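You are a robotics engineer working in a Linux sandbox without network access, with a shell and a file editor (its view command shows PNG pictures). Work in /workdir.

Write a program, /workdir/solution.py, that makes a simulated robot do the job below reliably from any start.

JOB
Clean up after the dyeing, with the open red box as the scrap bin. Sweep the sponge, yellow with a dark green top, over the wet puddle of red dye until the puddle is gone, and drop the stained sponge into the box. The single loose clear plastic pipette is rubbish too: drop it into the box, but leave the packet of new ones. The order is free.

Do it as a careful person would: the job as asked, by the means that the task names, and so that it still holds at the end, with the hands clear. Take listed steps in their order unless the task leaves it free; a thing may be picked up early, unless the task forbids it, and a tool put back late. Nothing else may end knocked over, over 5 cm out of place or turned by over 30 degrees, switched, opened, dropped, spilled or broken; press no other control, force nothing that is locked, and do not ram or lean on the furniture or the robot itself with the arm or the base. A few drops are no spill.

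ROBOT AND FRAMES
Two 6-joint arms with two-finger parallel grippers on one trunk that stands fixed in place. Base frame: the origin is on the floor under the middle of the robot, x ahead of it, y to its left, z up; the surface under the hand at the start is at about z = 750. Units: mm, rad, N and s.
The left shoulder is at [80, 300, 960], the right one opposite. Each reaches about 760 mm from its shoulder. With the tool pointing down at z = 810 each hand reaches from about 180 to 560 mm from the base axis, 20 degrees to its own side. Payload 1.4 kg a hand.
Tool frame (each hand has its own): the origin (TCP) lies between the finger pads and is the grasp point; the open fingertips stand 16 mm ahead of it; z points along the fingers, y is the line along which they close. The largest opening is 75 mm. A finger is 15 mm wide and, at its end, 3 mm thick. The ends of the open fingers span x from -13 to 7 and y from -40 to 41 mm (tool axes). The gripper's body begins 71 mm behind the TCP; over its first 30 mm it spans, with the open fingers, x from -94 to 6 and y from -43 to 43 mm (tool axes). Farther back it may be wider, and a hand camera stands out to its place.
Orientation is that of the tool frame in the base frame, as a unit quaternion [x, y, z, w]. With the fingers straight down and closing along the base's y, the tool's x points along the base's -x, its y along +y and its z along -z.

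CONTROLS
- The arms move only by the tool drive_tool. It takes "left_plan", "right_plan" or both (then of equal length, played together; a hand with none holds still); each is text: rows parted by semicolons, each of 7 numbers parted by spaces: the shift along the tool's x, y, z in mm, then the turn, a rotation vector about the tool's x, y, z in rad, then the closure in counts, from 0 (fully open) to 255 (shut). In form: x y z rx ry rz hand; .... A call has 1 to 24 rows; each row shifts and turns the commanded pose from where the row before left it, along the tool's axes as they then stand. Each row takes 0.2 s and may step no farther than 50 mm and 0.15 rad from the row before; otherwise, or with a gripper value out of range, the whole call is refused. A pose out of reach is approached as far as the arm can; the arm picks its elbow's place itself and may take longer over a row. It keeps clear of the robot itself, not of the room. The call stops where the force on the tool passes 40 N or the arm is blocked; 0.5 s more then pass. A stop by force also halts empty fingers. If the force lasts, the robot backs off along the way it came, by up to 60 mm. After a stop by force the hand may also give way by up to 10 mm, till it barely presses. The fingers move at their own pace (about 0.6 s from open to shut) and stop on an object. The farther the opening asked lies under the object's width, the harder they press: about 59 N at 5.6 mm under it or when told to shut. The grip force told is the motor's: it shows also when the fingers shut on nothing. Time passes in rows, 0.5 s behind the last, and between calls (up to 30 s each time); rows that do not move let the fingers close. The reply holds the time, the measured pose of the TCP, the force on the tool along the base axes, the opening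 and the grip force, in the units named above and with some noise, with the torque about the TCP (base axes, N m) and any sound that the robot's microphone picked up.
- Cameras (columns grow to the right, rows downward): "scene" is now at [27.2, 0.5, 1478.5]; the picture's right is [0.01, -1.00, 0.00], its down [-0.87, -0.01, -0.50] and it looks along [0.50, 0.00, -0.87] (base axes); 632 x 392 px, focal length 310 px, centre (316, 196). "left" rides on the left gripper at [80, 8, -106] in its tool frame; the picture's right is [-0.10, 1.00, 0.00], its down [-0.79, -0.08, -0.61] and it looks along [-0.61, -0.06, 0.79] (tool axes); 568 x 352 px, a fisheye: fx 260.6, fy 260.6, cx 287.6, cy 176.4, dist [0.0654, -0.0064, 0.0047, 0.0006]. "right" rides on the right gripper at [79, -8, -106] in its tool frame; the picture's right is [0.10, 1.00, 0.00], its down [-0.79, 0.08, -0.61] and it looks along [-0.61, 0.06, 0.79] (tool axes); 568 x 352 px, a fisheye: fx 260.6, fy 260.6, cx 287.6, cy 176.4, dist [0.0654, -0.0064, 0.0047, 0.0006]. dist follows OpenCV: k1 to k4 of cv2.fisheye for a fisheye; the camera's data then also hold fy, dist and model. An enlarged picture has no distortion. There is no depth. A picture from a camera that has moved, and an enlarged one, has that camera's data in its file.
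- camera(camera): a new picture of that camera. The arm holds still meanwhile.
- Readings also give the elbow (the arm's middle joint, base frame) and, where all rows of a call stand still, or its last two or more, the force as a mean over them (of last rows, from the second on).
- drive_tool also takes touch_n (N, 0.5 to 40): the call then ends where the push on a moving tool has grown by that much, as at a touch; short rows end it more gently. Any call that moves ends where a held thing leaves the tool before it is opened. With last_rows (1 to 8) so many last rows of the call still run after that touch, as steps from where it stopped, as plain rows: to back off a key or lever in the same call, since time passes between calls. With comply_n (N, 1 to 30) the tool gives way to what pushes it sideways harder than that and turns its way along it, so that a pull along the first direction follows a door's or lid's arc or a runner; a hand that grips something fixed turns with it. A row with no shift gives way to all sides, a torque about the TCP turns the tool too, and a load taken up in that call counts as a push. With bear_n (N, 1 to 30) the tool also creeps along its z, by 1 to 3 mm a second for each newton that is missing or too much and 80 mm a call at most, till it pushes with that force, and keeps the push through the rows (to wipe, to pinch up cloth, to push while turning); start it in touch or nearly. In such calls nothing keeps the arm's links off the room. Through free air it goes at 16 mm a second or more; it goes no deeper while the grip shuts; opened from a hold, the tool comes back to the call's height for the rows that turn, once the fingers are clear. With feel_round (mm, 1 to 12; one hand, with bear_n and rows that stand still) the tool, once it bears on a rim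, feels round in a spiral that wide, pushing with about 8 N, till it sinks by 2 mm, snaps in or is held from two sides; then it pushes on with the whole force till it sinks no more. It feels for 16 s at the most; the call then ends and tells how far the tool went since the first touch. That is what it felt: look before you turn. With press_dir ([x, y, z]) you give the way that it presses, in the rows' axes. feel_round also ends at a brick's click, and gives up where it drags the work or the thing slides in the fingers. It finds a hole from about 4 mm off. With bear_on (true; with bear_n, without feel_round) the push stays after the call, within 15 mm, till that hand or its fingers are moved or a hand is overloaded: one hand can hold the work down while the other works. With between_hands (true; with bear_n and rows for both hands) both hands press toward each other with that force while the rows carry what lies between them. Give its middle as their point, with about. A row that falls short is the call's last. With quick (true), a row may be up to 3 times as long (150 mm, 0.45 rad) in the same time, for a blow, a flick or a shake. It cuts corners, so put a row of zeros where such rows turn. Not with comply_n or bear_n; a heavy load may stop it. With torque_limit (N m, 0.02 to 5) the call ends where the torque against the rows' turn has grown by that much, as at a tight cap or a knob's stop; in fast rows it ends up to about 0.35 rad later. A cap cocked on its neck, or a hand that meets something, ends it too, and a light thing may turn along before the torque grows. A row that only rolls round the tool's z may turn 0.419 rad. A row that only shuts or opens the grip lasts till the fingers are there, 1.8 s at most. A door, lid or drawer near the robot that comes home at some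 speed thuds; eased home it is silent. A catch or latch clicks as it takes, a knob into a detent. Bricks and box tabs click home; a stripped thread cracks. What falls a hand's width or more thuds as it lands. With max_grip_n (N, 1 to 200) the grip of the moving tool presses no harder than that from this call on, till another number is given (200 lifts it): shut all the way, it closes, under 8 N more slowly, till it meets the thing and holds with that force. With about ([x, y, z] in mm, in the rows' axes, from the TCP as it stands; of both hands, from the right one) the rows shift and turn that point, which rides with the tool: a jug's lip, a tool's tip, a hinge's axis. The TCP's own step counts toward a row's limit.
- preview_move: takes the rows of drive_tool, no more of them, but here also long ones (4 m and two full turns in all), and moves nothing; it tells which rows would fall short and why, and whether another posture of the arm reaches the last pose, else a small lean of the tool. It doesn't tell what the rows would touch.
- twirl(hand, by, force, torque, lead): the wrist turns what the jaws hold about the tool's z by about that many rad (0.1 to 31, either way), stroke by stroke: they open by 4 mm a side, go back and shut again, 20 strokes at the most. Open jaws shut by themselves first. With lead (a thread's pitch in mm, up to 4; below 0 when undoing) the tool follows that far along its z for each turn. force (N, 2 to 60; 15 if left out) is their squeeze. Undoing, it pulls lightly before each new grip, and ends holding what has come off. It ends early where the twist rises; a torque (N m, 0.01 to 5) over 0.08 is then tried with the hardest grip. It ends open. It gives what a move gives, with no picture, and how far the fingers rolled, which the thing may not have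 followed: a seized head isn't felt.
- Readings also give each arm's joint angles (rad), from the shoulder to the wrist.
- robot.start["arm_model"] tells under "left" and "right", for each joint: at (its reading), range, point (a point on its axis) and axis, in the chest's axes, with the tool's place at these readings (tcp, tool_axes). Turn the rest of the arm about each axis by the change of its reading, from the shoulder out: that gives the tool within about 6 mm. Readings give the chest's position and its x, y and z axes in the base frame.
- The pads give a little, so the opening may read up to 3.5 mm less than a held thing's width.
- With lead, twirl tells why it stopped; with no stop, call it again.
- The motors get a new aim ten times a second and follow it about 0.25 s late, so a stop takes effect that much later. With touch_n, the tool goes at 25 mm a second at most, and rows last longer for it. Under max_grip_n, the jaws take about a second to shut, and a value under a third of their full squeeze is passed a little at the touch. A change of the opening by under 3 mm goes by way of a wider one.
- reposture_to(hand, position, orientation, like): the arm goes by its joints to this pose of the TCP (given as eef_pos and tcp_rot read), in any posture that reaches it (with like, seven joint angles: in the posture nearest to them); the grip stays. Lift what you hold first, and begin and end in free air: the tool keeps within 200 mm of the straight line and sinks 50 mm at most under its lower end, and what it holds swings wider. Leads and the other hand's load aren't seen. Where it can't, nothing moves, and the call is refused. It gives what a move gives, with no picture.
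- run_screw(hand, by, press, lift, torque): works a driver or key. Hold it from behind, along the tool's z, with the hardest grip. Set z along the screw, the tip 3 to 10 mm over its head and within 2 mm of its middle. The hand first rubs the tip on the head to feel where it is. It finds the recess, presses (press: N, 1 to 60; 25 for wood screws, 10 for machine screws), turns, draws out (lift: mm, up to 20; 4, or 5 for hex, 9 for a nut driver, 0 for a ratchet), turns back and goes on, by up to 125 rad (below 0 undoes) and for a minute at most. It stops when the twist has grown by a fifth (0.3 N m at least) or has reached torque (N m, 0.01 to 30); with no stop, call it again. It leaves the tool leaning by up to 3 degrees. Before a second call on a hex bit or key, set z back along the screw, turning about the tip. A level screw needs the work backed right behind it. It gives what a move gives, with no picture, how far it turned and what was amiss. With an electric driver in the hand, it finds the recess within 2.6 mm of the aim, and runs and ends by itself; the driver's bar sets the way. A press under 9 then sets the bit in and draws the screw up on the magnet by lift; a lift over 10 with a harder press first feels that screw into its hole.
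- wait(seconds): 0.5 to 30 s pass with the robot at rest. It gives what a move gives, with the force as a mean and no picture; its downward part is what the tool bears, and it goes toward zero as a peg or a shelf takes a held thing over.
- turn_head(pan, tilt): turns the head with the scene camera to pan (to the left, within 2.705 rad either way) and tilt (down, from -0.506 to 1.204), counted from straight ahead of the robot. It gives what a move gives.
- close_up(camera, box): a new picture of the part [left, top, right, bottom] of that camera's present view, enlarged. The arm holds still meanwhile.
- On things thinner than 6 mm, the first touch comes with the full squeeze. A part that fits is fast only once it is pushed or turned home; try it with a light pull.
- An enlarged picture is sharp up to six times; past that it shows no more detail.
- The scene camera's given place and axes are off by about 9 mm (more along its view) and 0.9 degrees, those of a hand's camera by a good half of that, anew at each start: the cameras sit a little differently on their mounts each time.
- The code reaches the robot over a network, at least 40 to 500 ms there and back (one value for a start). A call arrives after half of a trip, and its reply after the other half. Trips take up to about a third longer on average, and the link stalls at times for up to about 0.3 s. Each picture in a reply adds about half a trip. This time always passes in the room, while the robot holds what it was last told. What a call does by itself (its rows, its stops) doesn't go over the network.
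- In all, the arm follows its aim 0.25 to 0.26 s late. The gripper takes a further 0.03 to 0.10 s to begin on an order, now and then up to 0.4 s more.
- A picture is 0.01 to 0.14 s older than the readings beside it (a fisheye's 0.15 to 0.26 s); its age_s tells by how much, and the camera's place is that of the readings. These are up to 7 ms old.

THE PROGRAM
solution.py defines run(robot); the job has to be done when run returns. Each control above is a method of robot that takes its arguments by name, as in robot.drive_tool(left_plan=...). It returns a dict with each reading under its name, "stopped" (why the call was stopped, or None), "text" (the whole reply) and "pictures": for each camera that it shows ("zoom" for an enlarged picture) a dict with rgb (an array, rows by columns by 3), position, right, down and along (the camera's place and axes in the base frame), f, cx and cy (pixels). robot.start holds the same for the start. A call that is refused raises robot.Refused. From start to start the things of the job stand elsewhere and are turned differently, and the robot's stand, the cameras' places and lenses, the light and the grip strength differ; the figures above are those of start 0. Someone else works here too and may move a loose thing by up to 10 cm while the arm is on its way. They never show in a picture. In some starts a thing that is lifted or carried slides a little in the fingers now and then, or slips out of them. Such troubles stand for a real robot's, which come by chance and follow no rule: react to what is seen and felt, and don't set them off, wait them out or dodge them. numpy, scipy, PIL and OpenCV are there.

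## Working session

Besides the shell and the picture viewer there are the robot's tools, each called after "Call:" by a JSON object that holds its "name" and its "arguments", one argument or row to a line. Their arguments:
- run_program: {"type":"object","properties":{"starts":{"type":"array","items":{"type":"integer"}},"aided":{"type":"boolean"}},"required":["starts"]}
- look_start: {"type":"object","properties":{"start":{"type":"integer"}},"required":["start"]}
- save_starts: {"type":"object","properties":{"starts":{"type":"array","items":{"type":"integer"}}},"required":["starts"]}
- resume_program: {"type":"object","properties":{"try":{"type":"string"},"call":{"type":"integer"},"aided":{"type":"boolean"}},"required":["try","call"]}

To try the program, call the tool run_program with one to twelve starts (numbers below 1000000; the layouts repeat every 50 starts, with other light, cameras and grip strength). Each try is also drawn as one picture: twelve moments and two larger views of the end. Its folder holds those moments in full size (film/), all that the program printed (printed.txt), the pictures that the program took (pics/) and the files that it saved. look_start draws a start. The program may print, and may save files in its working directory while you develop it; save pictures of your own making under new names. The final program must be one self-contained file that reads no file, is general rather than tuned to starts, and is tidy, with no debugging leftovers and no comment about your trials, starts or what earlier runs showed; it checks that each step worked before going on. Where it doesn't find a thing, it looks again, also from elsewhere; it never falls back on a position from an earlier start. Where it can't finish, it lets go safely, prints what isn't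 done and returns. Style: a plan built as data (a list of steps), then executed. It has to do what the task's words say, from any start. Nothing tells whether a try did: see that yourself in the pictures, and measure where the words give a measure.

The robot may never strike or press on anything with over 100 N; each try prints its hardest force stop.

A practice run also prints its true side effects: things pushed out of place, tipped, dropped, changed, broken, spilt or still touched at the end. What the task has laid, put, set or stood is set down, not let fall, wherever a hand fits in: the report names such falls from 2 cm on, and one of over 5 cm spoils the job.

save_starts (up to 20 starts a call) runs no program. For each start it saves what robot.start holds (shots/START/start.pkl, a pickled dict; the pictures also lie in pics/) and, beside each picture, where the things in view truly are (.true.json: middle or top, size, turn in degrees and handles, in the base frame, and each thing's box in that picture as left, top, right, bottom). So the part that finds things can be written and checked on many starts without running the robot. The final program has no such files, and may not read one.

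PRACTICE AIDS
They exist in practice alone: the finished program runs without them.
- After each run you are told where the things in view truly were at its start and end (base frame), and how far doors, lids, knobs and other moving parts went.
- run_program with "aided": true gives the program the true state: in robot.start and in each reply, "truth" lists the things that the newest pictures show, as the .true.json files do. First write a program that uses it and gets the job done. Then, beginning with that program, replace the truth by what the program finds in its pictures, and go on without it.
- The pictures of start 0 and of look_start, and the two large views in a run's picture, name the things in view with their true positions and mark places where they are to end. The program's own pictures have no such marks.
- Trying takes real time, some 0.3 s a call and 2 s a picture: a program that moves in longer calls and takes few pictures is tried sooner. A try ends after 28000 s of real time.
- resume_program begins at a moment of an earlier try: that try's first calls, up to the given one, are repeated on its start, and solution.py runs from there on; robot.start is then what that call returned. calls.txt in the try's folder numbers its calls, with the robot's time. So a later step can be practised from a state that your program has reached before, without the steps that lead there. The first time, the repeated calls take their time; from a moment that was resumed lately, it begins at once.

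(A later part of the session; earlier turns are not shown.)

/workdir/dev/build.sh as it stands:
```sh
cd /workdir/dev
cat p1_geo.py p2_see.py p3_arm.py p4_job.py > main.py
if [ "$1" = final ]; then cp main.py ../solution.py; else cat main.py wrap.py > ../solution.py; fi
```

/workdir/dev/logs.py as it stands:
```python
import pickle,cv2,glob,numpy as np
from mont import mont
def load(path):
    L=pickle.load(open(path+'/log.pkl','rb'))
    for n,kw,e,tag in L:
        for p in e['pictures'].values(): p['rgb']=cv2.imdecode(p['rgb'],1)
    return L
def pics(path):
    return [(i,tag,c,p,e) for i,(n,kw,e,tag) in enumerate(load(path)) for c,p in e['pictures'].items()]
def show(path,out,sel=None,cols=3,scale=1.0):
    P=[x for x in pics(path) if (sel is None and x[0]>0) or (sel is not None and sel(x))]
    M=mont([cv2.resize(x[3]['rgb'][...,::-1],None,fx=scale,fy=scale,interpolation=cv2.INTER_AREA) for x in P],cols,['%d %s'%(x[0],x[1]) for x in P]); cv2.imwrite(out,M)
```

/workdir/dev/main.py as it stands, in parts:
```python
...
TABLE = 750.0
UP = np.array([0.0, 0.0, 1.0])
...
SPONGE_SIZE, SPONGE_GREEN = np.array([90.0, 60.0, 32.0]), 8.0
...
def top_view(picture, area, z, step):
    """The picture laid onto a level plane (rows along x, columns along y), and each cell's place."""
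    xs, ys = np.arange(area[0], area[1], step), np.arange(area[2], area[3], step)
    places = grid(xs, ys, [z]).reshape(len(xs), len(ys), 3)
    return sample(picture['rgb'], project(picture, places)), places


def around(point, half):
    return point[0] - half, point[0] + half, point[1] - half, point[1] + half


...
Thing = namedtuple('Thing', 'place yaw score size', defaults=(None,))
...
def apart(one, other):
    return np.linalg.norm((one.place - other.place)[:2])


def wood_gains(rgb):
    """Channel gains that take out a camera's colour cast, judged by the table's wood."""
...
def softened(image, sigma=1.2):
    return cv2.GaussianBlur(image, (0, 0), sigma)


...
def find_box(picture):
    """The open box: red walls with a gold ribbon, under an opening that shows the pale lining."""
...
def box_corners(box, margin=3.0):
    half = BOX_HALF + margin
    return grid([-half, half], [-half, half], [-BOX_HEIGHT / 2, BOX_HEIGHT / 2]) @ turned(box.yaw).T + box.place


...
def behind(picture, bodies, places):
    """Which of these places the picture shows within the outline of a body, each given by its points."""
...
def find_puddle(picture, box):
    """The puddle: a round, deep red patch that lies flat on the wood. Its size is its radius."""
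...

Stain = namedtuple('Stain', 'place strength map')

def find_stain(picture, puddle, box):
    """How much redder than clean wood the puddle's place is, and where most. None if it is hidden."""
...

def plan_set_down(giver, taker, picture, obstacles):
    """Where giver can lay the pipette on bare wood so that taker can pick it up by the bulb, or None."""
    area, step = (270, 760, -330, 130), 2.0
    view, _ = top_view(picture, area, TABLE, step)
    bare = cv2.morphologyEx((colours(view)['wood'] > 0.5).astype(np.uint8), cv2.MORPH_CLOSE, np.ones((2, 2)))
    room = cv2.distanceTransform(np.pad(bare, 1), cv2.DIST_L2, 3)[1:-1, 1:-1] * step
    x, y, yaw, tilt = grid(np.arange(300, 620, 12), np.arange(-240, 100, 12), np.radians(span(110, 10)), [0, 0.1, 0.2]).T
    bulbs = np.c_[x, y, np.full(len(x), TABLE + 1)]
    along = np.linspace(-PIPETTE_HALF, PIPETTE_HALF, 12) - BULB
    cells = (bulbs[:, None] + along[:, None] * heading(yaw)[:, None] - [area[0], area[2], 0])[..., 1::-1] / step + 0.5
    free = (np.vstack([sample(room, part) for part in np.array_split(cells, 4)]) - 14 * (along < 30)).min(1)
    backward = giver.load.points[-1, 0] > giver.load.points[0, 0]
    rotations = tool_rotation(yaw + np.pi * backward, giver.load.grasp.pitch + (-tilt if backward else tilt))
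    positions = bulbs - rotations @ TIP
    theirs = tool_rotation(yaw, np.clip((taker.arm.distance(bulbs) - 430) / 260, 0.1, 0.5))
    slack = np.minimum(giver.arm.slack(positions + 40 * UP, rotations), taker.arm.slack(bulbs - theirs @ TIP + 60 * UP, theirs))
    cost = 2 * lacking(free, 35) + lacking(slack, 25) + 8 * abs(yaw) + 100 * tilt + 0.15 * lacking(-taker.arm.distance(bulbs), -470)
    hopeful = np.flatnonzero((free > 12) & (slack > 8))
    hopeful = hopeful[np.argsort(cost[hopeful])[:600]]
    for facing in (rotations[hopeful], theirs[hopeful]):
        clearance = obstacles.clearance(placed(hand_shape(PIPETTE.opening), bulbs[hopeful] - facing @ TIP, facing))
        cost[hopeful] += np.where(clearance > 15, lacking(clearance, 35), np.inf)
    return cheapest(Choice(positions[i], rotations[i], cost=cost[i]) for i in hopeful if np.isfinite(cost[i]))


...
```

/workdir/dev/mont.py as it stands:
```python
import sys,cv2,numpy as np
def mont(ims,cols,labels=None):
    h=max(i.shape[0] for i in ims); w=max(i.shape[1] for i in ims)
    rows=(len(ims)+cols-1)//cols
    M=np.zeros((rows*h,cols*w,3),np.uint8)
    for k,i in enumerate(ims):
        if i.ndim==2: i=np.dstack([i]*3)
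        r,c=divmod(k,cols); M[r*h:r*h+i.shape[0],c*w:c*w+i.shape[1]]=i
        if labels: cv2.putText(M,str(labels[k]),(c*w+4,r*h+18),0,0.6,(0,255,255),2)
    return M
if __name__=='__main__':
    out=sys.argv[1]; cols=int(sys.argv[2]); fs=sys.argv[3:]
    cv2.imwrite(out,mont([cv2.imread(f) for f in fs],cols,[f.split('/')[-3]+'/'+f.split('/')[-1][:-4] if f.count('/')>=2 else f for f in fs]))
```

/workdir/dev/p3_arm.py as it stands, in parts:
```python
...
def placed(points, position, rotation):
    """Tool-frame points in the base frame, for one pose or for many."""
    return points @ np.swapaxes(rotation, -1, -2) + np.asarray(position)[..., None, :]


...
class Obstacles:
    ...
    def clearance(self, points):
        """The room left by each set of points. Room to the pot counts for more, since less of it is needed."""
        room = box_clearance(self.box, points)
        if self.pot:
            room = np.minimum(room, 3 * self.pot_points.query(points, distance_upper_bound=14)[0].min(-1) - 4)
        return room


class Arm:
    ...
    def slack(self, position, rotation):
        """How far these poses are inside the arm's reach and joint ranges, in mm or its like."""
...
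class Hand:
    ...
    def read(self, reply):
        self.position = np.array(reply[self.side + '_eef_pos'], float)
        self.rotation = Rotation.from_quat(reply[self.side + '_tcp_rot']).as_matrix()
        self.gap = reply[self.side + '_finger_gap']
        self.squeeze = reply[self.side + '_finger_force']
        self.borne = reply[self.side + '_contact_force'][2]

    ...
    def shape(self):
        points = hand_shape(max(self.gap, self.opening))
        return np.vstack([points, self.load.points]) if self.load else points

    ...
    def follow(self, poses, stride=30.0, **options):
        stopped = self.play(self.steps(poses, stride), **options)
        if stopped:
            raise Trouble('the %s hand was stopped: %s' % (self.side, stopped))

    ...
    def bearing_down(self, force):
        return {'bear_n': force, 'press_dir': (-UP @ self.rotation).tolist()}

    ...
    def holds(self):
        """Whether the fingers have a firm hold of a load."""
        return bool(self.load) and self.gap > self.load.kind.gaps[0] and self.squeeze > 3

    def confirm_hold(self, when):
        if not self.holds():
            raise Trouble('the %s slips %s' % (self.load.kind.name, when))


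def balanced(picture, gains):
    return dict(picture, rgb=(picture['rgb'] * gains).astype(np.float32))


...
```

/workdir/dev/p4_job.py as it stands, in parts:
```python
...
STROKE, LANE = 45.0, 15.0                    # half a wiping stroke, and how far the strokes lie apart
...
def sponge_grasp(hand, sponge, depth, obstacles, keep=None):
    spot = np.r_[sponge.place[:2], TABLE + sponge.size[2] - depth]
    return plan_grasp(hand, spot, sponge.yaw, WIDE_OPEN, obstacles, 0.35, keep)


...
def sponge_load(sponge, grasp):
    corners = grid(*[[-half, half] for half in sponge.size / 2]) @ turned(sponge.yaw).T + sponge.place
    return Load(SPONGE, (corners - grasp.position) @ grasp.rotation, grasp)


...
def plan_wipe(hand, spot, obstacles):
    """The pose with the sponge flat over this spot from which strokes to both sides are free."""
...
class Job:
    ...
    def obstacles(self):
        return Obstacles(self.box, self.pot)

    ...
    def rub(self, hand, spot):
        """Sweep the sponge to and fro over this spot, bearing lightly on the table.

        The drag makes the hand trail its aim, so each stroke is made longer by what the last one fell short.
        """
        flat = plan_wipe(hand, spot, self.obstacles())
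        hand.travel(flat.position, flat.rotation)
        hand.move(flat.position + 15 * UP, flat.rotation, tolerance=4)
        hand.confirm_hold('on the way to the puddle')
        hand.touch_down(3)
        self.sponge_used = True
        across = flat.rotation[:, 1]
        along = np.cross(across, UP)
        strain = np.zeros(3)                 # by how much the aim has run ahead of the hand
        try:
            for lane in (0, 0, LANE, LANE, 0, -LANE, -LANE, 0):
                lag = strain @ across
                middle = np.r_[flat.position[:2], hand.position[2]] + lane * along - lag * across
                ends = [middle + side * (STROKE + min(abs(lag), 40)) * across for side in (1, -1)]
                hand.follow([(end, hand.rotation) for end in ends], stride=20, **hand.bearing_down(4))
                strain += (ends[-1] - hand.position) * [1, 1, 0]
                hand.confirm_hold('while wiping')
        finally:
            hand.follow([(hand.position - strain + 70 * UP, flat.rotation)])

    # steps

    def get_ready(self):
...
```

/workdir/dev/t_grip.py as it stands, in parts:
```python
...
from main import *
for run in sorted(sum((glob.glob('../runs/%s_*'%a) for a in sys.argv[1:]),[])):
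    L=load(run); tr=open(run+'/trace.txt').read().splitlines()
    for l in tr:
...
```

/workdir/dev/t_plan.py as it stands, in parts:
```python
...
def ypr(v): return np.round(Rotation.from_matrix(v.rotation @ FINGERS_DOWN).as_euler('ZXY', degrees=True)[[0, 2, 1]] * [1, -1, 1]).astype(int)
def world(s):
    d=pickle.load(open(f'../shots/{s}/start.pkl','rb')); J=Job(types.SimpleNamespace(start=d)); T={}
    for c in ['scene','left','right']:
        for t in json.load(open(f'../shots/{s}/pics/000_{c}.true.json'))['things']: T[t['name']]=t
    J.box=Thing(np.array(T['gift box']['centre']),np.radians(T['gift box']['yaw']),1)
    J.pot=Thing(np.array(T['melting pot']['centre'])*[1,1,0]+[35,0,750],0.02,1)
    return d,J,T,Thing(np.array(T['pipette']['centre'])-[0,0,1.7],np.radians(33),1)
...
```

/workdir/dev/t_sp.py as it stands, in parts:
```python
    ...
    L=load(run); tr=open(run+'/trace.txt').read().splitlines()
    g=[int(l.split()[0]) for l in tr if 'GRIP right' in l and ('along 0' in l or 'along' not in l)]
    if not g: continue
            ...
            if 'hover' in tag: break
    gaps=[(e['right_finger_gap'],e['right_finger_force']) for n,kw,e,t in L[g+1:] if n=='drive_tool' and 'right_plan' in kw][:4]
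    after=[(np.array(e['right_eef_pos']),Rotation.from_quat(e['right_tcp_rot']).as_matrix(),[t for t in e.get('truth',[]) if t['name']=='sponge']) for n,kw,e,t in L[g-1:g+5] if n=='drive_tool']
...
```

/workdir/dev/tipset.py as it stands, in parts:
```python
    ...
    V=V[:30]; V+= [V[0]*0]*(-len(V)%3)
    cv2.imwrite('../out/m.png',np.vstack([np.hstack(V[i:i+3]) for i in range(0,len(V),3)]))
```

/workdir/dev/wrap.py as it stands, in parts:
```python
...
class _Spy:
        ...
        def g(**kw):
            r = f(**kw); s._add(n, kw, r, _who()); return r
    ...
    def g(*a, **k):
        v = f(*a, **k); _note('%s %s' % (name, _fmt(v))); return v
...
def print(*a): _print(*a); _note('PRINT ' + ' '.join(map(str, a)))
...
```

```bash
cd /workdir/dev; python - <<'E'
J='p4_job.py'
s=open(J).read(); a=s.index('        try:\n            for lane in'); b=s.index('    # steps')
s=s[:a]+'''        for lane in (0, 0, LANE, LANE, 0, -LANE, -LANE, 0):
            lag = strain @ across
            middle = np.r_[flat.position[:2], hand.position[2]] + lane * along - lag * across
            ends = [middle + side * (STROKE + min(abs(lag), 40)) * across for side in (1, -1)]
            hand.follow([(end, hand.rotation) for end in ends], stride=20, **hand.bearing_down(4))
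            strain += (ends[-1] - hand.position) * [1, 1, 0]
            if not hand.holds():
                break
        hand.follow([(hand.position - strain + 70 * UP, flat.rotation)])
        hand.confirm_hold('while wiping')

'''+s[b:]
open(J,'w').write(s)
E
sh build.sh; cat > t_wipe.py <<'E'
from t_plan import *
def f(s):
    d,J,T,pp=world(s); pic=balanced(d['pictures']['scene'],J.gains); b=find_box(pic)
    if not b: return '%d nobox'%s
    pic['position']=pic['position']+(J.box.place-b.place)*[1,1,0]; pu=find_puddle(pic,J.box)
    if not pu: return '%d nopuddle'%s
    c=np.array(T['sponge']['corners']); sp=Thing(np.array(T['sponge']['centre']),np.arctan2(*(c[1]-c[0])[1::-1]),1,SPONGE_SIZE)
    h=J.right; g=sponge_grasp(h,sp,21,J.obstacles()); h.load=sponge_load(sp,g); h.gap=28; h.opening=0
    w=plan_wipe(h,pu.place,J.obstacles()); ac=w.rotation[:,1]; al=np.cross(ac,UP)
    cl=min(J.obstacles().clearance(placed(h.shape(),w.position+a*al+k*ac,w.rotation)) for a in (-LANE,LANE) for k in (-STROKE,0,STROKE))
    m=placed(h.load.points,w.position,w.rotation).mean(0)-pu.place
    return '%d pud%s d%.0f grasp%s c%.0f wipe%s off %.0f,%.0f clr %.0f slack %.0f'%(s,pu.place[:2].round(),apart(pu,J.box),ypr(g),g.cost,ypr(w),m@al,m@ac,cl,h.arm.slack(w.position,w.rotation))
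print('\n'.join(Pool(2).map(f,range(36))))
E
python t_wipe.py
```

```text
0 pud[ 438. -182.] d171 grasp[-4 21  0] c9 wipe[17 21  0] off -0,0 clr 42 slack 188
1 pud[ 488. -286.] d227 grasp[-66  21   0] c16 wipe[ 2 21  0] off 0,0 clr 49 slack 156
2 pud[ 445. -284.] d167 grasp[105  21   0] c15 wipe[12 21  0] off -0,-0 clr 27 slack 193
3 pud[ 446. -288.] d236 grasp[97 21  0] c14 wipe[ 2 21  0] off 0,0 clr 62 slack 194
4 pud[ 438. -234.] d184 grasp[-31  21   0] c13 wipe[20 21  0] off -0,-0 clr 38 slack 192
5 pud[ 494. -182.] d164 grasp[101  21  -9] c35 wipe[15 21  0] off 0,0 clr 30 slack 134
6 pud[ 445. -240.] d218 grasp[-22  21   0] c10 wipe[ 9 21  0] off 0,-0 clr 31 slack 194
7 pud[ 436. -184.] d200 grasp[115  21   0] c14 wipe[17 21  0] off 0,0 clr 56 slack 191
8 pud[ 488. -228.] d230 grasp[93 21  0] c10 wipe[10 21  0] off 0,0 clr 61 slack 150
9 pud[ 540. -242.] d237 grasp[-23  21   0] c9 wipe[ 7 21  0] off 0,0 clr 65 slack 102
10 pud[ 448. -284.] d178 grasp[-65  36   0] c31 wipe[52 36  0] off 0,-0 clr 30 slack 134
11 pud[ 496. -182.] d172 grasp[117  21   0] c15 wipe[15 21  0] off 0,-0 clr 33 slack 133
12 pud[ 544. -278.] d201 grasp[-68  21   0] c17 wipe[ 3 21  0] off 0,0 clr 54 slack 101
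13 pud[ 547. -184.] d235 grasp[110  21  -3] c21 wipe[13 21  0] off -0,-0 clr 82 slack 85
14 pud[ 484. -182.] d232 grasp[121  21   0] c14 wipe[16 21  0] off 0,0 clr 57 slack 144
15 pud[ 445. -232.] d201 grasp[-48  21   0] c15 wipe[30 21  0] off 0,0 clr 33 slack 189
16 pud[ 493. -230.] d247 grasp[-18  21   0] c10 wipe[ 9 21  0] off 0,0 clr 97 slack 146
17 pud[ 442. -186.] d233 grasp[-40  21   0] c14 wipe[17 21  0] off 0,-0 clr 72 slack 186
18 pud[ 490. -183.] d245 grasp[128  21   0] c16 wipe[15 21  0] off 0,0 clr 70 slack 139
19 pud[ 490. -286.] d210 grasp[-41  21   0] c13 wipe[ 2 21  0] off 0,-0 clr 59 slack 154
20 pud[ 492. -176.] d188 grasp[106  21   0] c13 wipe[16 21  0] off 0,-12 clr 31 slack 136
21 pud[ 486. -285.] d248 grasp[95 21  0] c12 wipe[ 2 21  0] off 0,-0 clr 79 slack 159
22 pud[ 540. -188.] d248 grasp[-55  21  15] c54 wipe[13 21  0] off 0,-0 clr 85 slack 92
23 pud[ 493. -230.] d177 grasp[92 21  0] c12 wipe[69 21  0] off -0,-0 clr 31 slack 118
24 pud[ 496. -231.] d190 grasp[-54  21   0] c15 wipe[ 9 21  0] off -0,-0 clr 40 slack 143
25 pud[ 442. -232.] d204 grasp[90 21  0] c11 wipe[10 21  0] off -0,-0 clr 40 slack 195
26 pud[ 490. -236.] d237 grasp[108  21   0] c15 wipe[ 9 21  0] off -0,-0 clr 69 slack 150
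27 pud[ 445. -232.] d179 grasp[89 21  0] c11 wipe[40 21  0] off -0,0 clr 28 slack 186
28 pud[ 444. -230.] d228 grasp[-48  21   0] c15 wipe[10 21  0] off -0,0 clr 78 slack 194
29 pud[ 492. -232.] d225 grasp[-25  21   0] c12 wipe[ 9 21  0] off 0,0 clr 65 slack 148
30 pud[ 541. -285.] d175 grasp[108  21   0] c14 wipe[42 21  0] off -0,-0 clr 29 slack 91
31 pud[ 493. -230.] d214 grasp[-66  21   3] c20 wipe[ 9 21  0] off 0,-0 clr 53 slack 146
32 pud[ 492. -176.] d226 grasp[-10  21   0] c8 wipe[16 21  0] off 0,-0 clr 69 slack 136
33 pud[ 445. -230.] d156 grasp[-10  21   0] c9 wipe[70 21  0] off -8,-0 clr 29 slack 167
34 pud[ 546. -230.] d187 grasp[-44  21   0] c12 wipe[18 21  0] off 0,0 clr 33 slack 94
35 pud[ 488. -282.] d276 grasp[-9 21  0] c6 wipe[ 2 21  0] off 0,0 clr 84 slack 156
```

Call:
{"name": "run_program", "arguments": {
  "starts": [114,117,104,133,122],
  "aided": true
}}

```text
start 114: the program ran to its end; ended at 329 s after 153 calls; force stops 0; side effects: none; picture: runs/024_start114/film.png
truly, at the start (base frame, mm): sponge middle [393.0, -5.0, 766.0]; gift box middle [662.0, -32.0, 798.0], turned -24.0 degrees; pipette middle [544.0, 262.0, 758.0], turned 33.0 degrees; place mat middle [527.0, 299.0, 751.0], turned -90.0 degrees; spice mould middle [475.0, 425.0, 760.0], turned -90.0 degrees; wooden wick holder middle [548.0, 285.0, 752.0], turned 38.0 degrees; square glass middle [560.0, 351.0, 780.0], turned -93.0 degrees; melting pot middle [538.0, 168.0, 773.0], turned -89.0 degrees; paper cup middle [592.0, 439.0, 796.0], turned 108.0 degrees; long candle wick middle [632.0, 334.0, 757.0], turned -85.0 degrees; fragrance bottle cap middle [617.0, 504.0, 806.0], turned -98.0 degrees; fragrance bottle middle [617.0, 504.0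, 780.0], turned -98.0 degrees; short candle wick middle [730.0, -305.0, 756.0], turned 6.0 degrees; short candle wick middle [730.0, -280.0, 756.0], turned 3.0 degrees; short candle wick middle [730.0, -254.0, 756.0], turned 0.0 degrees; candle tin middle [700.0, -480.0, 773.0], turned -90.0 degrees
truly, at the end (base frame, mm): sponge middle [665.0, -21.0, 795.0]; gift box middle [662.0, -31.0, 798.0], turned -24.0 degrees; pipette middle [671.0, -35.0, 761.0], turned -73.0 degrees; spice mould middle [478.0, 424.0, 760.0], turned -91.0 degrees; square glass middle [563.0, 349.0, 780.0], turned -92.0 degrees; paper cup middle [595.0, 437.0, 796.0], turned 108.0 degrees; place mat middle [531.0, 298.0, 751.0], turned -90.0 degrees; paper towel middle [471.0, 694.0, 751.0], its own corners [[362.0, 583.0, 754.0], [578.0, 581.0, 753.0], [580.0, 806.0, 757.0], [364.0, 808.0, 754.0]], 100% lying open; wooden wick holder middle [554.0, 285.0, 752.0], turned 34.0 degrees; fragrance bottle cap middle [620.0, 502.0, 806.0], turned -98.0 degrees; paper towel middle [481.0, 705.0, 750.0], its own corners [[421.0, 562.0, 750.0], [627.0, 652.0, 750.0], [541.0, 849.0, 752.0], [335.0, 759.0, 748.0]], 100% lying open; fragrance bottle middle [620.0, 502.0, 780.0], turned -98.0 degrees; long candle wick middle [636.0, 333.0, 757.0], turned -85.0 degrees; melting pot middle [541.0, 168.0, 773.0], turned -89.0 degrees
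find the box: done
drop the pipette into the box: the pipette is not where it was
drop the pipette into the box: done
move the hands clear: done
wipe up the puddle: done
drop the sponge into the box: done
move the hands clear: done

start 117: the program ran to its end; ended at 241 s after 122 calls; force stops 0; side effects: none; picture: runs/024_start117/film.png
truly, at the start (base frame, mm): sponge middle [344.0, -70.0, 766.0]; gift box middle [639.0, -62.0, 798.0], turned -47.0 degrees; pipette middle [494.0, 262.0, 758.0], turned 33.0 degrees; place mat middle [477.0, 299.0, 751.0], turned -90.0 degrees; square glass middle [510.0, 351.0, 780.0], turned -93.0 degrees; wooden wick holder middle [498.0, 285.0, 752.0], turned 38.0 degrees; spice mould middle [425.0, 425.0, 760.0], turned -90.0 degrees; melting pot middle [488.0, 168.0, 773.0], turned -89.0 degrees; paper cup middle [542.0, 439.0, 796.0], turned 108.0 degrees; long candle wick middle [582.0, 334.0, 757.0], turned -85.0 degrees; fragrance bottle cap middle [567.0, 504.0, 806.0], turned -98.0 degrees; fragrance bottle middle [567.0, 504.0, 780.0], turned -98.0 degrees; short candle wick middle [680.0, -305.0, 756.0], turned 6.0 degrees; short candle wick middle [680.0, -280.0, 756.0], turned 3.0 degrees; short candle wick middle [680.0, -254.0, 756.0], turned 0.0 degrees; taper candle middle [713.0, 247.0, 962.0], turned -90.0 degrees
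truly, at the end (base frame, mm): sponge middle [650.0, -66.0, 777.0]; gift box middle [639.0, -62.0, 798.0], turned -47.0 degrees; pipette middle [647.0, -56.0, 761.0], turned -7.0 degrees; spice mould middle [426.0, 422.0, 760.0], turned -90.0 degrees; paper cup middle [543.0, 436.0, 796.0], turned 108.0 degrees; square glass middle [511.0, 348.0, 780.0], turned -92.0 degrees; place mat middle [479.0, 296.0, 751.0], turned -90.0 degrees; fragrance bottle cap middle [567.0, 501.0, 806.0], turned -98.0 degrees; paper towel middle [421.0, 694.0, 751.0], its own corners [[312.0, 583.0, 754.0], [528.0, 581.0, 753.0], [530.0, 806.0, 757.0], [314.0, 808.0, 754.0]], 100% lying open; fragrance bottle middle [567.0, 501.0, 780.0], turned -98.0 degrees; wooden wick holder middle [501.0, 282.0, 752.0], turned 39.0 degrees; paper towel middle [431.0, 705.0, 750.0], its own corners [[371.0, 562.0, 750.0], [577.0, 652.0, 750.0], [491.0, 849.0, 752.0], [285.0, 759.0, 748.0]], 100% lying open; long candle wick middle [584.0, 332.0, 757.0], turned -84.0 degrees; melting pot middle [491.0, 167.0, 773.0], turned -89.0 degrees; candle tin middle [650.0, -480.0, 773.0], turned -90.0 degrees; candle tin middle [645.0, -570.0, 773.0], turned -90.0 degrees
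find the box: done
drop the pipette into the box: done
move the hands clear: done
wipe up the puddle: done
drop the sponge into the box: done
move the hands clear: done

start 104: the program ran to its end; ended at 268 s after 134 calls; force stops 0; side effects: none; picture: runs/024_start104/film.png
truly, at the start (base frame, mm): sponge middle [382.0, -43.0, 766.0]; gift box middle [566.0, -103.0, 798.0], turned 108.0 degrees; pipette middle [494.0, 212.0, 758.0], turned 33.0 degrees; spice mould middle [425.0, 375.0, 760.0], turned -90.0 degrees; square glass middle [510.0, 301.0, 780.0], turned -93.0 degrees; place mat middle [477.0, 249.0, 751.0], turned -90.0 degrees; wooden wick holder middle [498.0, 235.0, 752.0], turned 38.0 degrees; paper cup middle [542.0, 389.0, 796.0], turned 108.0 degrees; long candle wick middle [582.0, 284.0, 757.0], turned -85.0 degrees; melting pot middle [488.0, 118.0, 773.0], turned -89.0 degrees; fragrance bottle middle [567.0, 454.0, 780.0], turned -98.0 degrees; short candle wick middle [680.0, -304.0, 756.0], turned 0.0 degrees; short candle wick middle [680.0, -330.0, 756.0], turned 3.0 degrees; short candle wick middle [680.0, -355.0, 756.0], turned 6.0 degrees; taper candle middle [713.0, 197.0, 962.0], turned -90.0 degrees; wooden wick holder middle [690.0, -415.0, 751.0], turned -2.0 degrees
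truly, at the end (base frame, mm): sponge middle [553.0, -101.0, 778.0]; gift box middle [564.0, -99.0, 798.0], turned 107.0 degrees; pipette middle [571.0, -95.0, 761.0], turned -30.0 degrees; spice mould middle [426.0, 371.0, 760.0], turned -90.0 degrees; paper cup middle [543.0, 385.0, 796.0], turned 108.0 degrees; paper towel middle [421.0, 644.0, 751.0], its own corners [[312.0, 533.0, 754.0], [528.0, 531.0, 753.0], [530.0, 756.0, 757.0], [314.0, 758.0, 754.0]], 100% lying open; paper towel middle [431.0, 655.0, 750.0], its own corners [[371.0, 512.0, 750.0], [577.0, 602.0, 750.0], [491.0, 799.0, 752.0], [285.0, 709.0, 748.0]], 100% lying open; fragrance bottle cap middle [568.0, 450.0, 806.0], turned -98.0 degrees; square glass middle [511.0, 297.0, 780.0], turned -92.0 degrees; fragrance bottle middle [568.0, 450.0, 780.0], turned -98.0 degrees; place mat middle [479.0, 245.0, 751.0], turned -90.0 degrees; wooden wick holder middle [500.0, 231.0, 752.0], turned 39.0 degrees; long candle wick middle [584.0, 281.0, 757.0], turned -84.0 degrees; candle tin middle [650.0, -530.0, 773.0], turned -90.0 degrees; melting pot middle [490.0, 116.0, 773.0], turned -89.0 degrees; short candle wick middle [680.0, -355.0, 756.0], turned 6.0 degrees
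find the box: done
drop the pipette into the box: done
move the hands clear: done
wipe up the puddle: done
drop the sponge into the box: done
move the hands clear: done

start 133: the program ran to its end; ended at 333 s after 159 calls; force stops 0; side effects: none; picture: runs/024_start133/film.png
truly, at the start (base frame, mm): sponge middle [331.0, -90.0, 766.0]; gift box middle [487.0, -79.0, 798.0], turned -4.0 degrees; pipette middle [494.0, 212.0, 758.0], turned 33.0 degrees; spice mould middle [425.0, 375.0, 760.0], turned -90.0 degrees; square glass middle [510.0, 301.0, 780.0], turned -93.0 degrees; place mat middle [477.0, 249.0, 751.0], turned -90.0 degrees; wooden wick holder middle [498.0, 235.0, 752.0], turned 38.0 degrees; paper cup middle [542.0, 389.0, 796.0], turned 108.0 degrees; long candle wick middle [582.0, 284.0, 757.0], turned -85.0 degrees; melting pot middle [488.0, 118.0, 773.0], turned -89.0 degrees; fragrance bottle cap middle [567.0, 454.0, 806.0], turned -98.0 degrees; fragrance bottle middle [567.0, 454.0, 780.0], turned -98.0 degrees; short candle wick middle [680.0, -304.0, 756.0], turned 0.0 degrees; short candle wick middle [680.0, -330.0, 756.0], turned 3.0 degrees; short candle wick middle [680.0, -355.0, 756.0], turned 6.0 degrees; taper candle middle [713.0, 197.0, 962.0], turned -90.0 degrees
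truly, at the end (base frame, mm): sponge middle [475.0, -74.0, 778.0]; gift box middle [486.0, -79.0, 798.0], turned -4.0 degrees; pipette middle [495.0, -82.0, 760.0], turned -55.0 degrees; spice mould middle [424.0, 377.0, 760.0], turned -90.0 degrees; paper towel middle [421.0, 644.0, 751.0], its own corners [[312.0, 533.0, 754.0], [528.0, 531.0, 753.0], [530.0, 756.0, 757.0], [314.0, 758.0, 754.0]], 100% lying open; paper cup middle [541.0, 391.0, 796.0], turned 108.0 degrees; paper towel middle [431.0, 655.0, 750.0], its own corners [[371.0, 512.0, 750.0], [577.0, 602.0, 750.0], [491.0, 799.0, 752.0], [285.0, 709.0, 748.0]], 100% lying open; square glass middle [509.0, 302.0, 780.0], turned -92.0 degrees; fragrance bottle cap middle [567.0, 455.0, 806.0], turned -98.0 degrees; fragrance bottle middle [567.0, 455.0, 780.0], turned -98.0 degrees; place mat middle [477.0, 251.0, 751.0], turned -90.0 degrees; wooden wick holder middle [498.0, 237.0, 752.0], turned 38.0 degrees; long candle wick middle [582.0, 286.0, 757.0], turned -85.0 degrees; candle tin middle [650.0, -530.0, 773.0], turned -90.0 degrees; melting pot middle [487.0, 120.0, 773.0], turned -92.0 degrees; short candle wick middle [680.0, -355.0, 756.0], turned 6.0 degrees
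find the box: done
drop the pipette into the box: the pipette is not where it was
drop the pipette into the box: done
move the hands clear: done
wipe up the puddle: done
drop the sponge into the box: done
move the hands clear: done

start 122: the program ran to its end; ended at 356 s after 150 calls; force stops 0; side effects: none; picture: runs/024_start122/film.png
truly, at the start (base frame, mm): sponge middle [577.0, -32.0, 766.0]; gift box middle [758.0, -71.0, 798.0], turned 66.0 degrees; pipette middle [594.0, 262.0, 758.0], turned 33.0 degrees; spice mould middle [525.0, 425.0, 760.0], turned -90.0 degrees; place mat middle [577.0, 299.0, 751.0], turned -90.0 degrees; wooden wick holder middle [598.0, 285.0, 752.0], turned 38.0 degrees; square glass middle [610.0, 351.0, 780.0], turned -93.0 degrees; melting pot middle [588.0, 168.0, 773.0], turned -89.0 degrees; paper cup middle [642.0, 439.0, 796.0], turned 108.0 degrees; long candle wick middle [682.0, 334.0, 757.0], turned -85.0 degrees; short candle wick middle [780.0, -305.0, 756.0], turned 6.0 degrees; short candle wick middle [780.0, -280.0, 756.0], turned 3.0 degrees; short candle wick middle [780.0, -254.0, 756.0], turned 0.0 degrees; candle tin middle [750.0, -480.0, 773.0], turned -90.0 degrees; wooden wick holder middle [790.0, -365.0, 751.0], turned -2.0 degrees; taper candle middle [813.0, 247.0, 962.0], turned -90.0 degrees
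truly, at the end (base frame, mm): sponge middle [779.0, -58.0, 795.0]; gift box middle [758.0, -71.0, 798.0], turned 66.0 degrees; pipette middle [754.0, -74.0, 761.0], turned 19.0 degrees; spice mould middle [526.0, 422.0, 760.0], turned -90.0 degrees; place mat middle [580.0, 297.0, 751.0], turned -90.0 degrees; square glass middle [612.0, 349.0, 780.0], turned -92.0 degrees; paper cup middle [643.0, 437.0, 796.0], turned 108.0 degrees; paper towel middle [521.0, 694.0, 751.0], its own corners [[412.0, 583.0, 754.0], [628.0, 581.0, 753.0], [630.0, 806.0, 757.0], [414.0, 808.0, 754.0]], 100% lying open; wooden wick holder middle [601.0, 283.0, 752.0], turned 39.0 degrees; paper towel middle [531.0, 705.0, 750.0], its own corners [[471.0, 562.0, 750.0], [677.0, 652.0, 750.0], [591.0, 849.0, 752.0], [385.0, 759.0, 748.0]], 100% lying open; fragrance bottle cap middle [668.0, 502.0, 806.0], turned -97.0 degrees; fragrance bottle middle [668.0, 502.0, 780.0], turned -97.0 degrees
find the box: done
drop the pipette into the box: done
move the hands clear: done
wipe up the puddle: done
drop the sponge into the box: done
move the hands clear: done
```

```bash
cd /workdir/dev; cat > ev.py <<'E'
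import sys,glob
from logs import *
from main import *
V=[]
for run in sorted(glob.glob('../runs/%s_*'%sys.argv[1]),key=lambda r:int(r.split('start')[1])):
    L=load(run); last={}; ev=[]
    for i,(n,kw,e,tag) in enumerate(L):
        for t in e.get('truth',[]):
            if t['name'] in ('pipette','sponge','gift box'):
                v=np.array(t['centre']); o=last.get(t['name']); last[t['name']]=v
                if o is not None and np.linalg.norm(v-o)>(3 if t['name']=='gift box' else 7) and (t['name']=='gift box' or 'rub' not in tag and max(v[2],o[2])<(763 if t['name']=='pipette' else 790)): ev.append('%d:%s%s@%s'%(i,t['name'][:3],(v-o).astype(int),tag.split('/')[-1][:8]))
    tr=open(run+'/trace.txt').read().splitlines()
    st=[l.split('strength')[1].split()[0] for l in tr if 'strength' in l]
    g=[int(l.split()[0]) for l in tr if 'GRIP right' in l and 'along 0' in l]
    gaps=g and ['%.0f'%e['right_finger_gap'] for n,kw,e,t in L[g[0]+1:g[0]+4]]
    print(run.split('/')[-1],'stain',*st,'| gaps',*gaps,'|',*ev,'|',*[l.split(': ')[-1] for l in tr if ('PRINT' in l and not l.endswith(': done')) or 'STOP' in l],'swings',sum('SWUNG' in l for l in tr),'relay',sum('plan_set_down' in l for l in tr))
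    w=[l for l in tr if 'find_puddle [' in l]
    if not w or not st: continue
    c=np.array(w[0].split('[')[1].split(']')[0].split(),float); g=wood_gains(L[0][2]['pictures']['scene']['rgb'])
    k=[int(l.split()[0]) for l in tr if 'strength' in l]
    ims=[top_view(balanced(L[j][2]['pictures']['zoom'],g),around(c,100),TABLE,1.25)[0][::-1,::-1,::-1] for j in (int(w[0].split()[0]),k[0],k[-1])]
    im=np.clip(np.vstack(ims),0,255).astype(np.uint8).copy(); cv2.putText(im,run.split('start')[1],(2,14),0,0.5,(255,255,255)); V.append(im)
cv2.imwrite('../out/m.png',np.hstack(V))
E
python ev.py 024
```

```text
024_start104 stain 0.021 0.015 0.015 | gaps 34 29 28 | 128:gif[-2  4  0]@drop_in_ | swings 0 relay 0
024_start114 stain 0.017 0.017 | gaps 30 28 27 | 17:pip[ 15 -23   0]@straddle 46:pip[-11  20   0]@pick_pip 66:pip[ 3 -7  1]@grip | the pipette is not where it was swings 1 relay 0
024_start117 stain 0.013 0.010 | gaps 28 24 23 | | swings 0 relay 0
024_start122 stain 0.007 0.007 | gaps 33 28 25 | 55:pip[4 6 0]@grip 144:pip[-8 -1  0]@drop_in_ | swings 0 relay 1
024_start133 stain 0.022 0.019 | gaps 34 29 27 | 17:pip[  5 -29   0]@straddle 39:pip[ 3 -7  0]@pick_pip 41:pip[-7 20  1]@pick_pip 70:pip[ 4 -7  0]@grip | the pipette is not where it was swings 1 relay 0
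```

View /workdir/out/m.png

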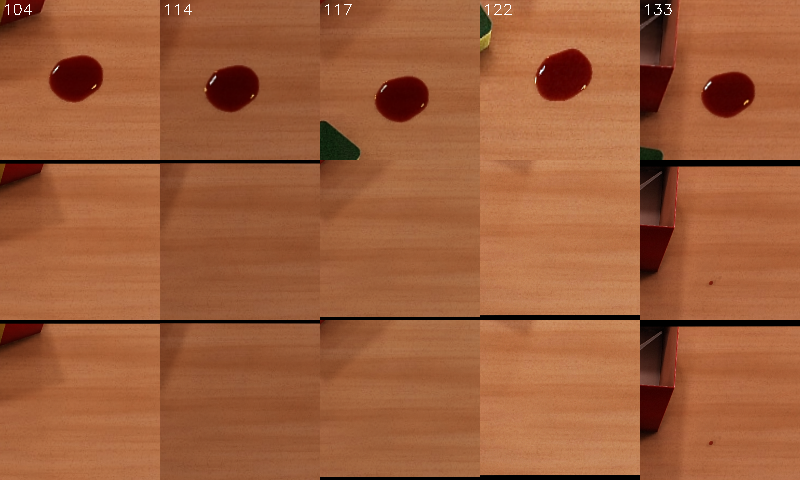

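```bash
cd /workdir/dev; cat > t_st0.py <<'E'
import sys,glob,pickle
from logs import *
from main import *
D=[]
def vec(l): return np.array(l.split('[')[1].split(']')[0].split(),float)
for run in sorted(sum((glob.glob('../runs/%s_*'%a) for a in sys.argv[1:]),[])):
    L=load(run); tr=open(run+'/trace.txt').read().splitlines(); g=wood_gains(L[0][2]['pictures']['scene']['rgb'])
    w=[i for i,l in enumerate(tr) if 'find_puddle [' in l]
    if not w: continue
    pu=Thing(vec(tr[w[0]]),0,1,float(tr[w[0]].split()[-1]))
    i=[i for i in range(w[0]) if 'find_box [' in tr[i]][-1]; box0=vec(tr[i])
    ks=[i for i,l in enumerate(tr) if 'strength' in l]
    for n,i in enumerate(ks):
        if 3<n<len(ks)-4: continue
        j=[j for j in range(i) if 'find_box [' in tr[j]][-1]; p=balanced(L[int(tr[i].split()[0])][2]['pictures']['zoom'],g)
        j=[j for j in range(i) if 'find_box [' in tr[j] and float(tr[j].split(' s ')[1])>0.75][-1]
        box=Thing(vec(tr[j]),np.radians(float(tr[j].split('yaw ')[1].split()[0])),1); off=(box.place-box0)*[1,1,0]
        raw=find_box(balanced(L[int(tr[[q for q in range(w[0]) if 'find_box [' in tr[q]][-1]].split()[0])][2]['pictures']['zoom'],g))
        p['position']=np.array(p['position'])+(box.place-raw.place)*[1,1,0]
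        D.append((run[8:]+'.%d'%n,p,pu._replace(place=pu.place+off),box))
pickle.dump(D,open('out/st.pkl','wb')); print(len(D))
E
python t_st0.py 019 020 024; cat > t_st.py <<'E'
import pickle
from main import *
from mont import mont
D=pickle.load(open('out/st.pkl','rb')); V=[];N=[]
for name,p,puddle,box in D:
    view,places=top_view(p,around(puddle.place,100),TABLE,0.5)
    view=softened(view,1.5); r,g,b=cv2.split(view+6.0)
    tone=np.log(r/g); ground=cv2.morphologyEx(tone,cv2.MORPH_OPEN,np.ones((25,25),np.uint8))
    d=np.linalg.norm((places-puddle.place)[...,:2],axis=-1)
    ok=(d<puddle.size+50)&~behind(p,[box_corners(box,12)],places)
    sp=(tone-ground)*ok; k=np.unravel_index(sp.argmax(),sp.shape)
    st=find_stain(p,puddle,box)
    print('%s %.2f@%.0f %s'%(name[:3]+name[9:],sp.max(),d[k],'%.3f'%st.strength if st else None),end=' | ')
    if 0.1<sp.max()<0.6:
        im=np.clip(view,0,255).astype(np.uint8)[...,::-1].copy(); cv2.circle(im,(int(k[1]),int(k[0])),16,(255,255,0)); V.append(cv2.resize(im,None,fx=.45,fy=.45,interpolation=cv2.INTER_AREA)); N.append(name[9:]+' %.2f'%sp.max())
cv2.imwrite('../out/m.png',mont(V[:28],7,N))
E
python t_st.py
```

```text
83
01951.0 0.06@36 0.026 | 01951.1 0.06@60 0.009 | 01951.2 0.06@60 0.010 | 01956.0 0.06@41 0.025 | 01956.1 0.06@83 0.016 | 01956.2 0.05@82 0.015 | 01962.0 0.08@76 0.033 | 01962.1 0.08@76 0.014 | 01962.2 0.09@76 0.015 | 01966.0 0.06@38 0.034 | 01966.1 0.06@85 0.013 | 01966.2 0.06@85 0.013 | 01970.0 1.41@34 0.192 | 01970.1 0.06@84 0.020 | 01970.2 0.06@84 0.018 | 01970.3 0.05@84 0.017 | 01972.0 1.52@33 0.189 | 01972.1 1.04@37 0.058 | 01972.2 0.06@38 0.013 | 01972.3 0.07@84 0.009 | 01979.0 1.38@33 0.150 | 01979.1 0.05@59 0.014 | 01979.2 0.05@59 0.014 | 01979.3 0.05@74 0.015 | 01983.0 1.13@35 0.064 | 01983.1 0.13@40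 0.019 | 01983.2 0.12@40 0.012 | 020100.0 0.06@61 0.032 | 020100.1 0.06@60 0.026 | 020100.2 0.06@59 0.027 | 020102.0 0.06@68 0.034 | 020102.1 0.06@82 0.027 | 020102.2 0.06@82 0.027 | 020103.0 0.07@59 0.028 | 020103.1 0.07@83 0.007 | 020103.2 0.06@58 0.008 | 020104.0 1.57@30 0.220 | 020104.1 1.13@28 0.210 | 020104.2 1.11@24 0.189 | 020104.3 1.02@28 0.158 | 020104.8 0.94@33 0.078 | 020104.9 0.93@33 0.069 | 020104.10 0.82@34 0.032 | 020104.11 0.79@34 0.029 | 020107.0 0.08@37 0.046 | 020107.1 0.06@82 0.017 | 020107.2 0.07@60 0.018 | 020108.0 0.07@36 0.037 | 020108.1 0.05@81 0.016 | 020108.2 0.06@82 0.017 | 020111.0 0.06@52 0.026 | 020111.1 0.06@60 0.022 | 020111.2 0.05@56 0.023 | 020114.0 1.52@36 0.250 | 020114.1 1.60@32 0.216 | 020114.2 1.62@34 0.211 | 020114.3 1.59@34 0.200 | 020114.26 1.51@33 0.150 | 020114.27 0.06@37 0.018 | 020114.28 0.05@82 0.017 | 020114.29 0.06@82 0.018 | 020115.0 1.18@32 0.071 | 020115.1 0.07@61 0.014 | 020115.2 0.06@59 0.012 | 020115.3 0.06@60 0.012 | 020118.0 1.15@30 0.227 | 020118.1 0.07@36 0.022 | 020118.2 0.06@61 0.009 | 020118.3 0.06@83 0.009 | 020119.0 0.07@78 0.042 | 020119.1 0.07@33 0.019 | 020119.2 0.07@35 0.018 | 024104.0 0.06@35 0.021 | 024104.1 0.05@82 0.015 | 024104.2 0.05@82 0.015 | 024114.0 0.06@59 0.017 | 024114.1 0.05@59 0.017 | 024117.0 0.06@79 0.013 | 024117.1 0.06@80 0.010 | 024122.0 0.06@84 0.007 | 024122.1 0.06@85 0.007 | 024133.0 0.78@44 0.022 | 024133.1 0.78@44 0.019 | 
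```

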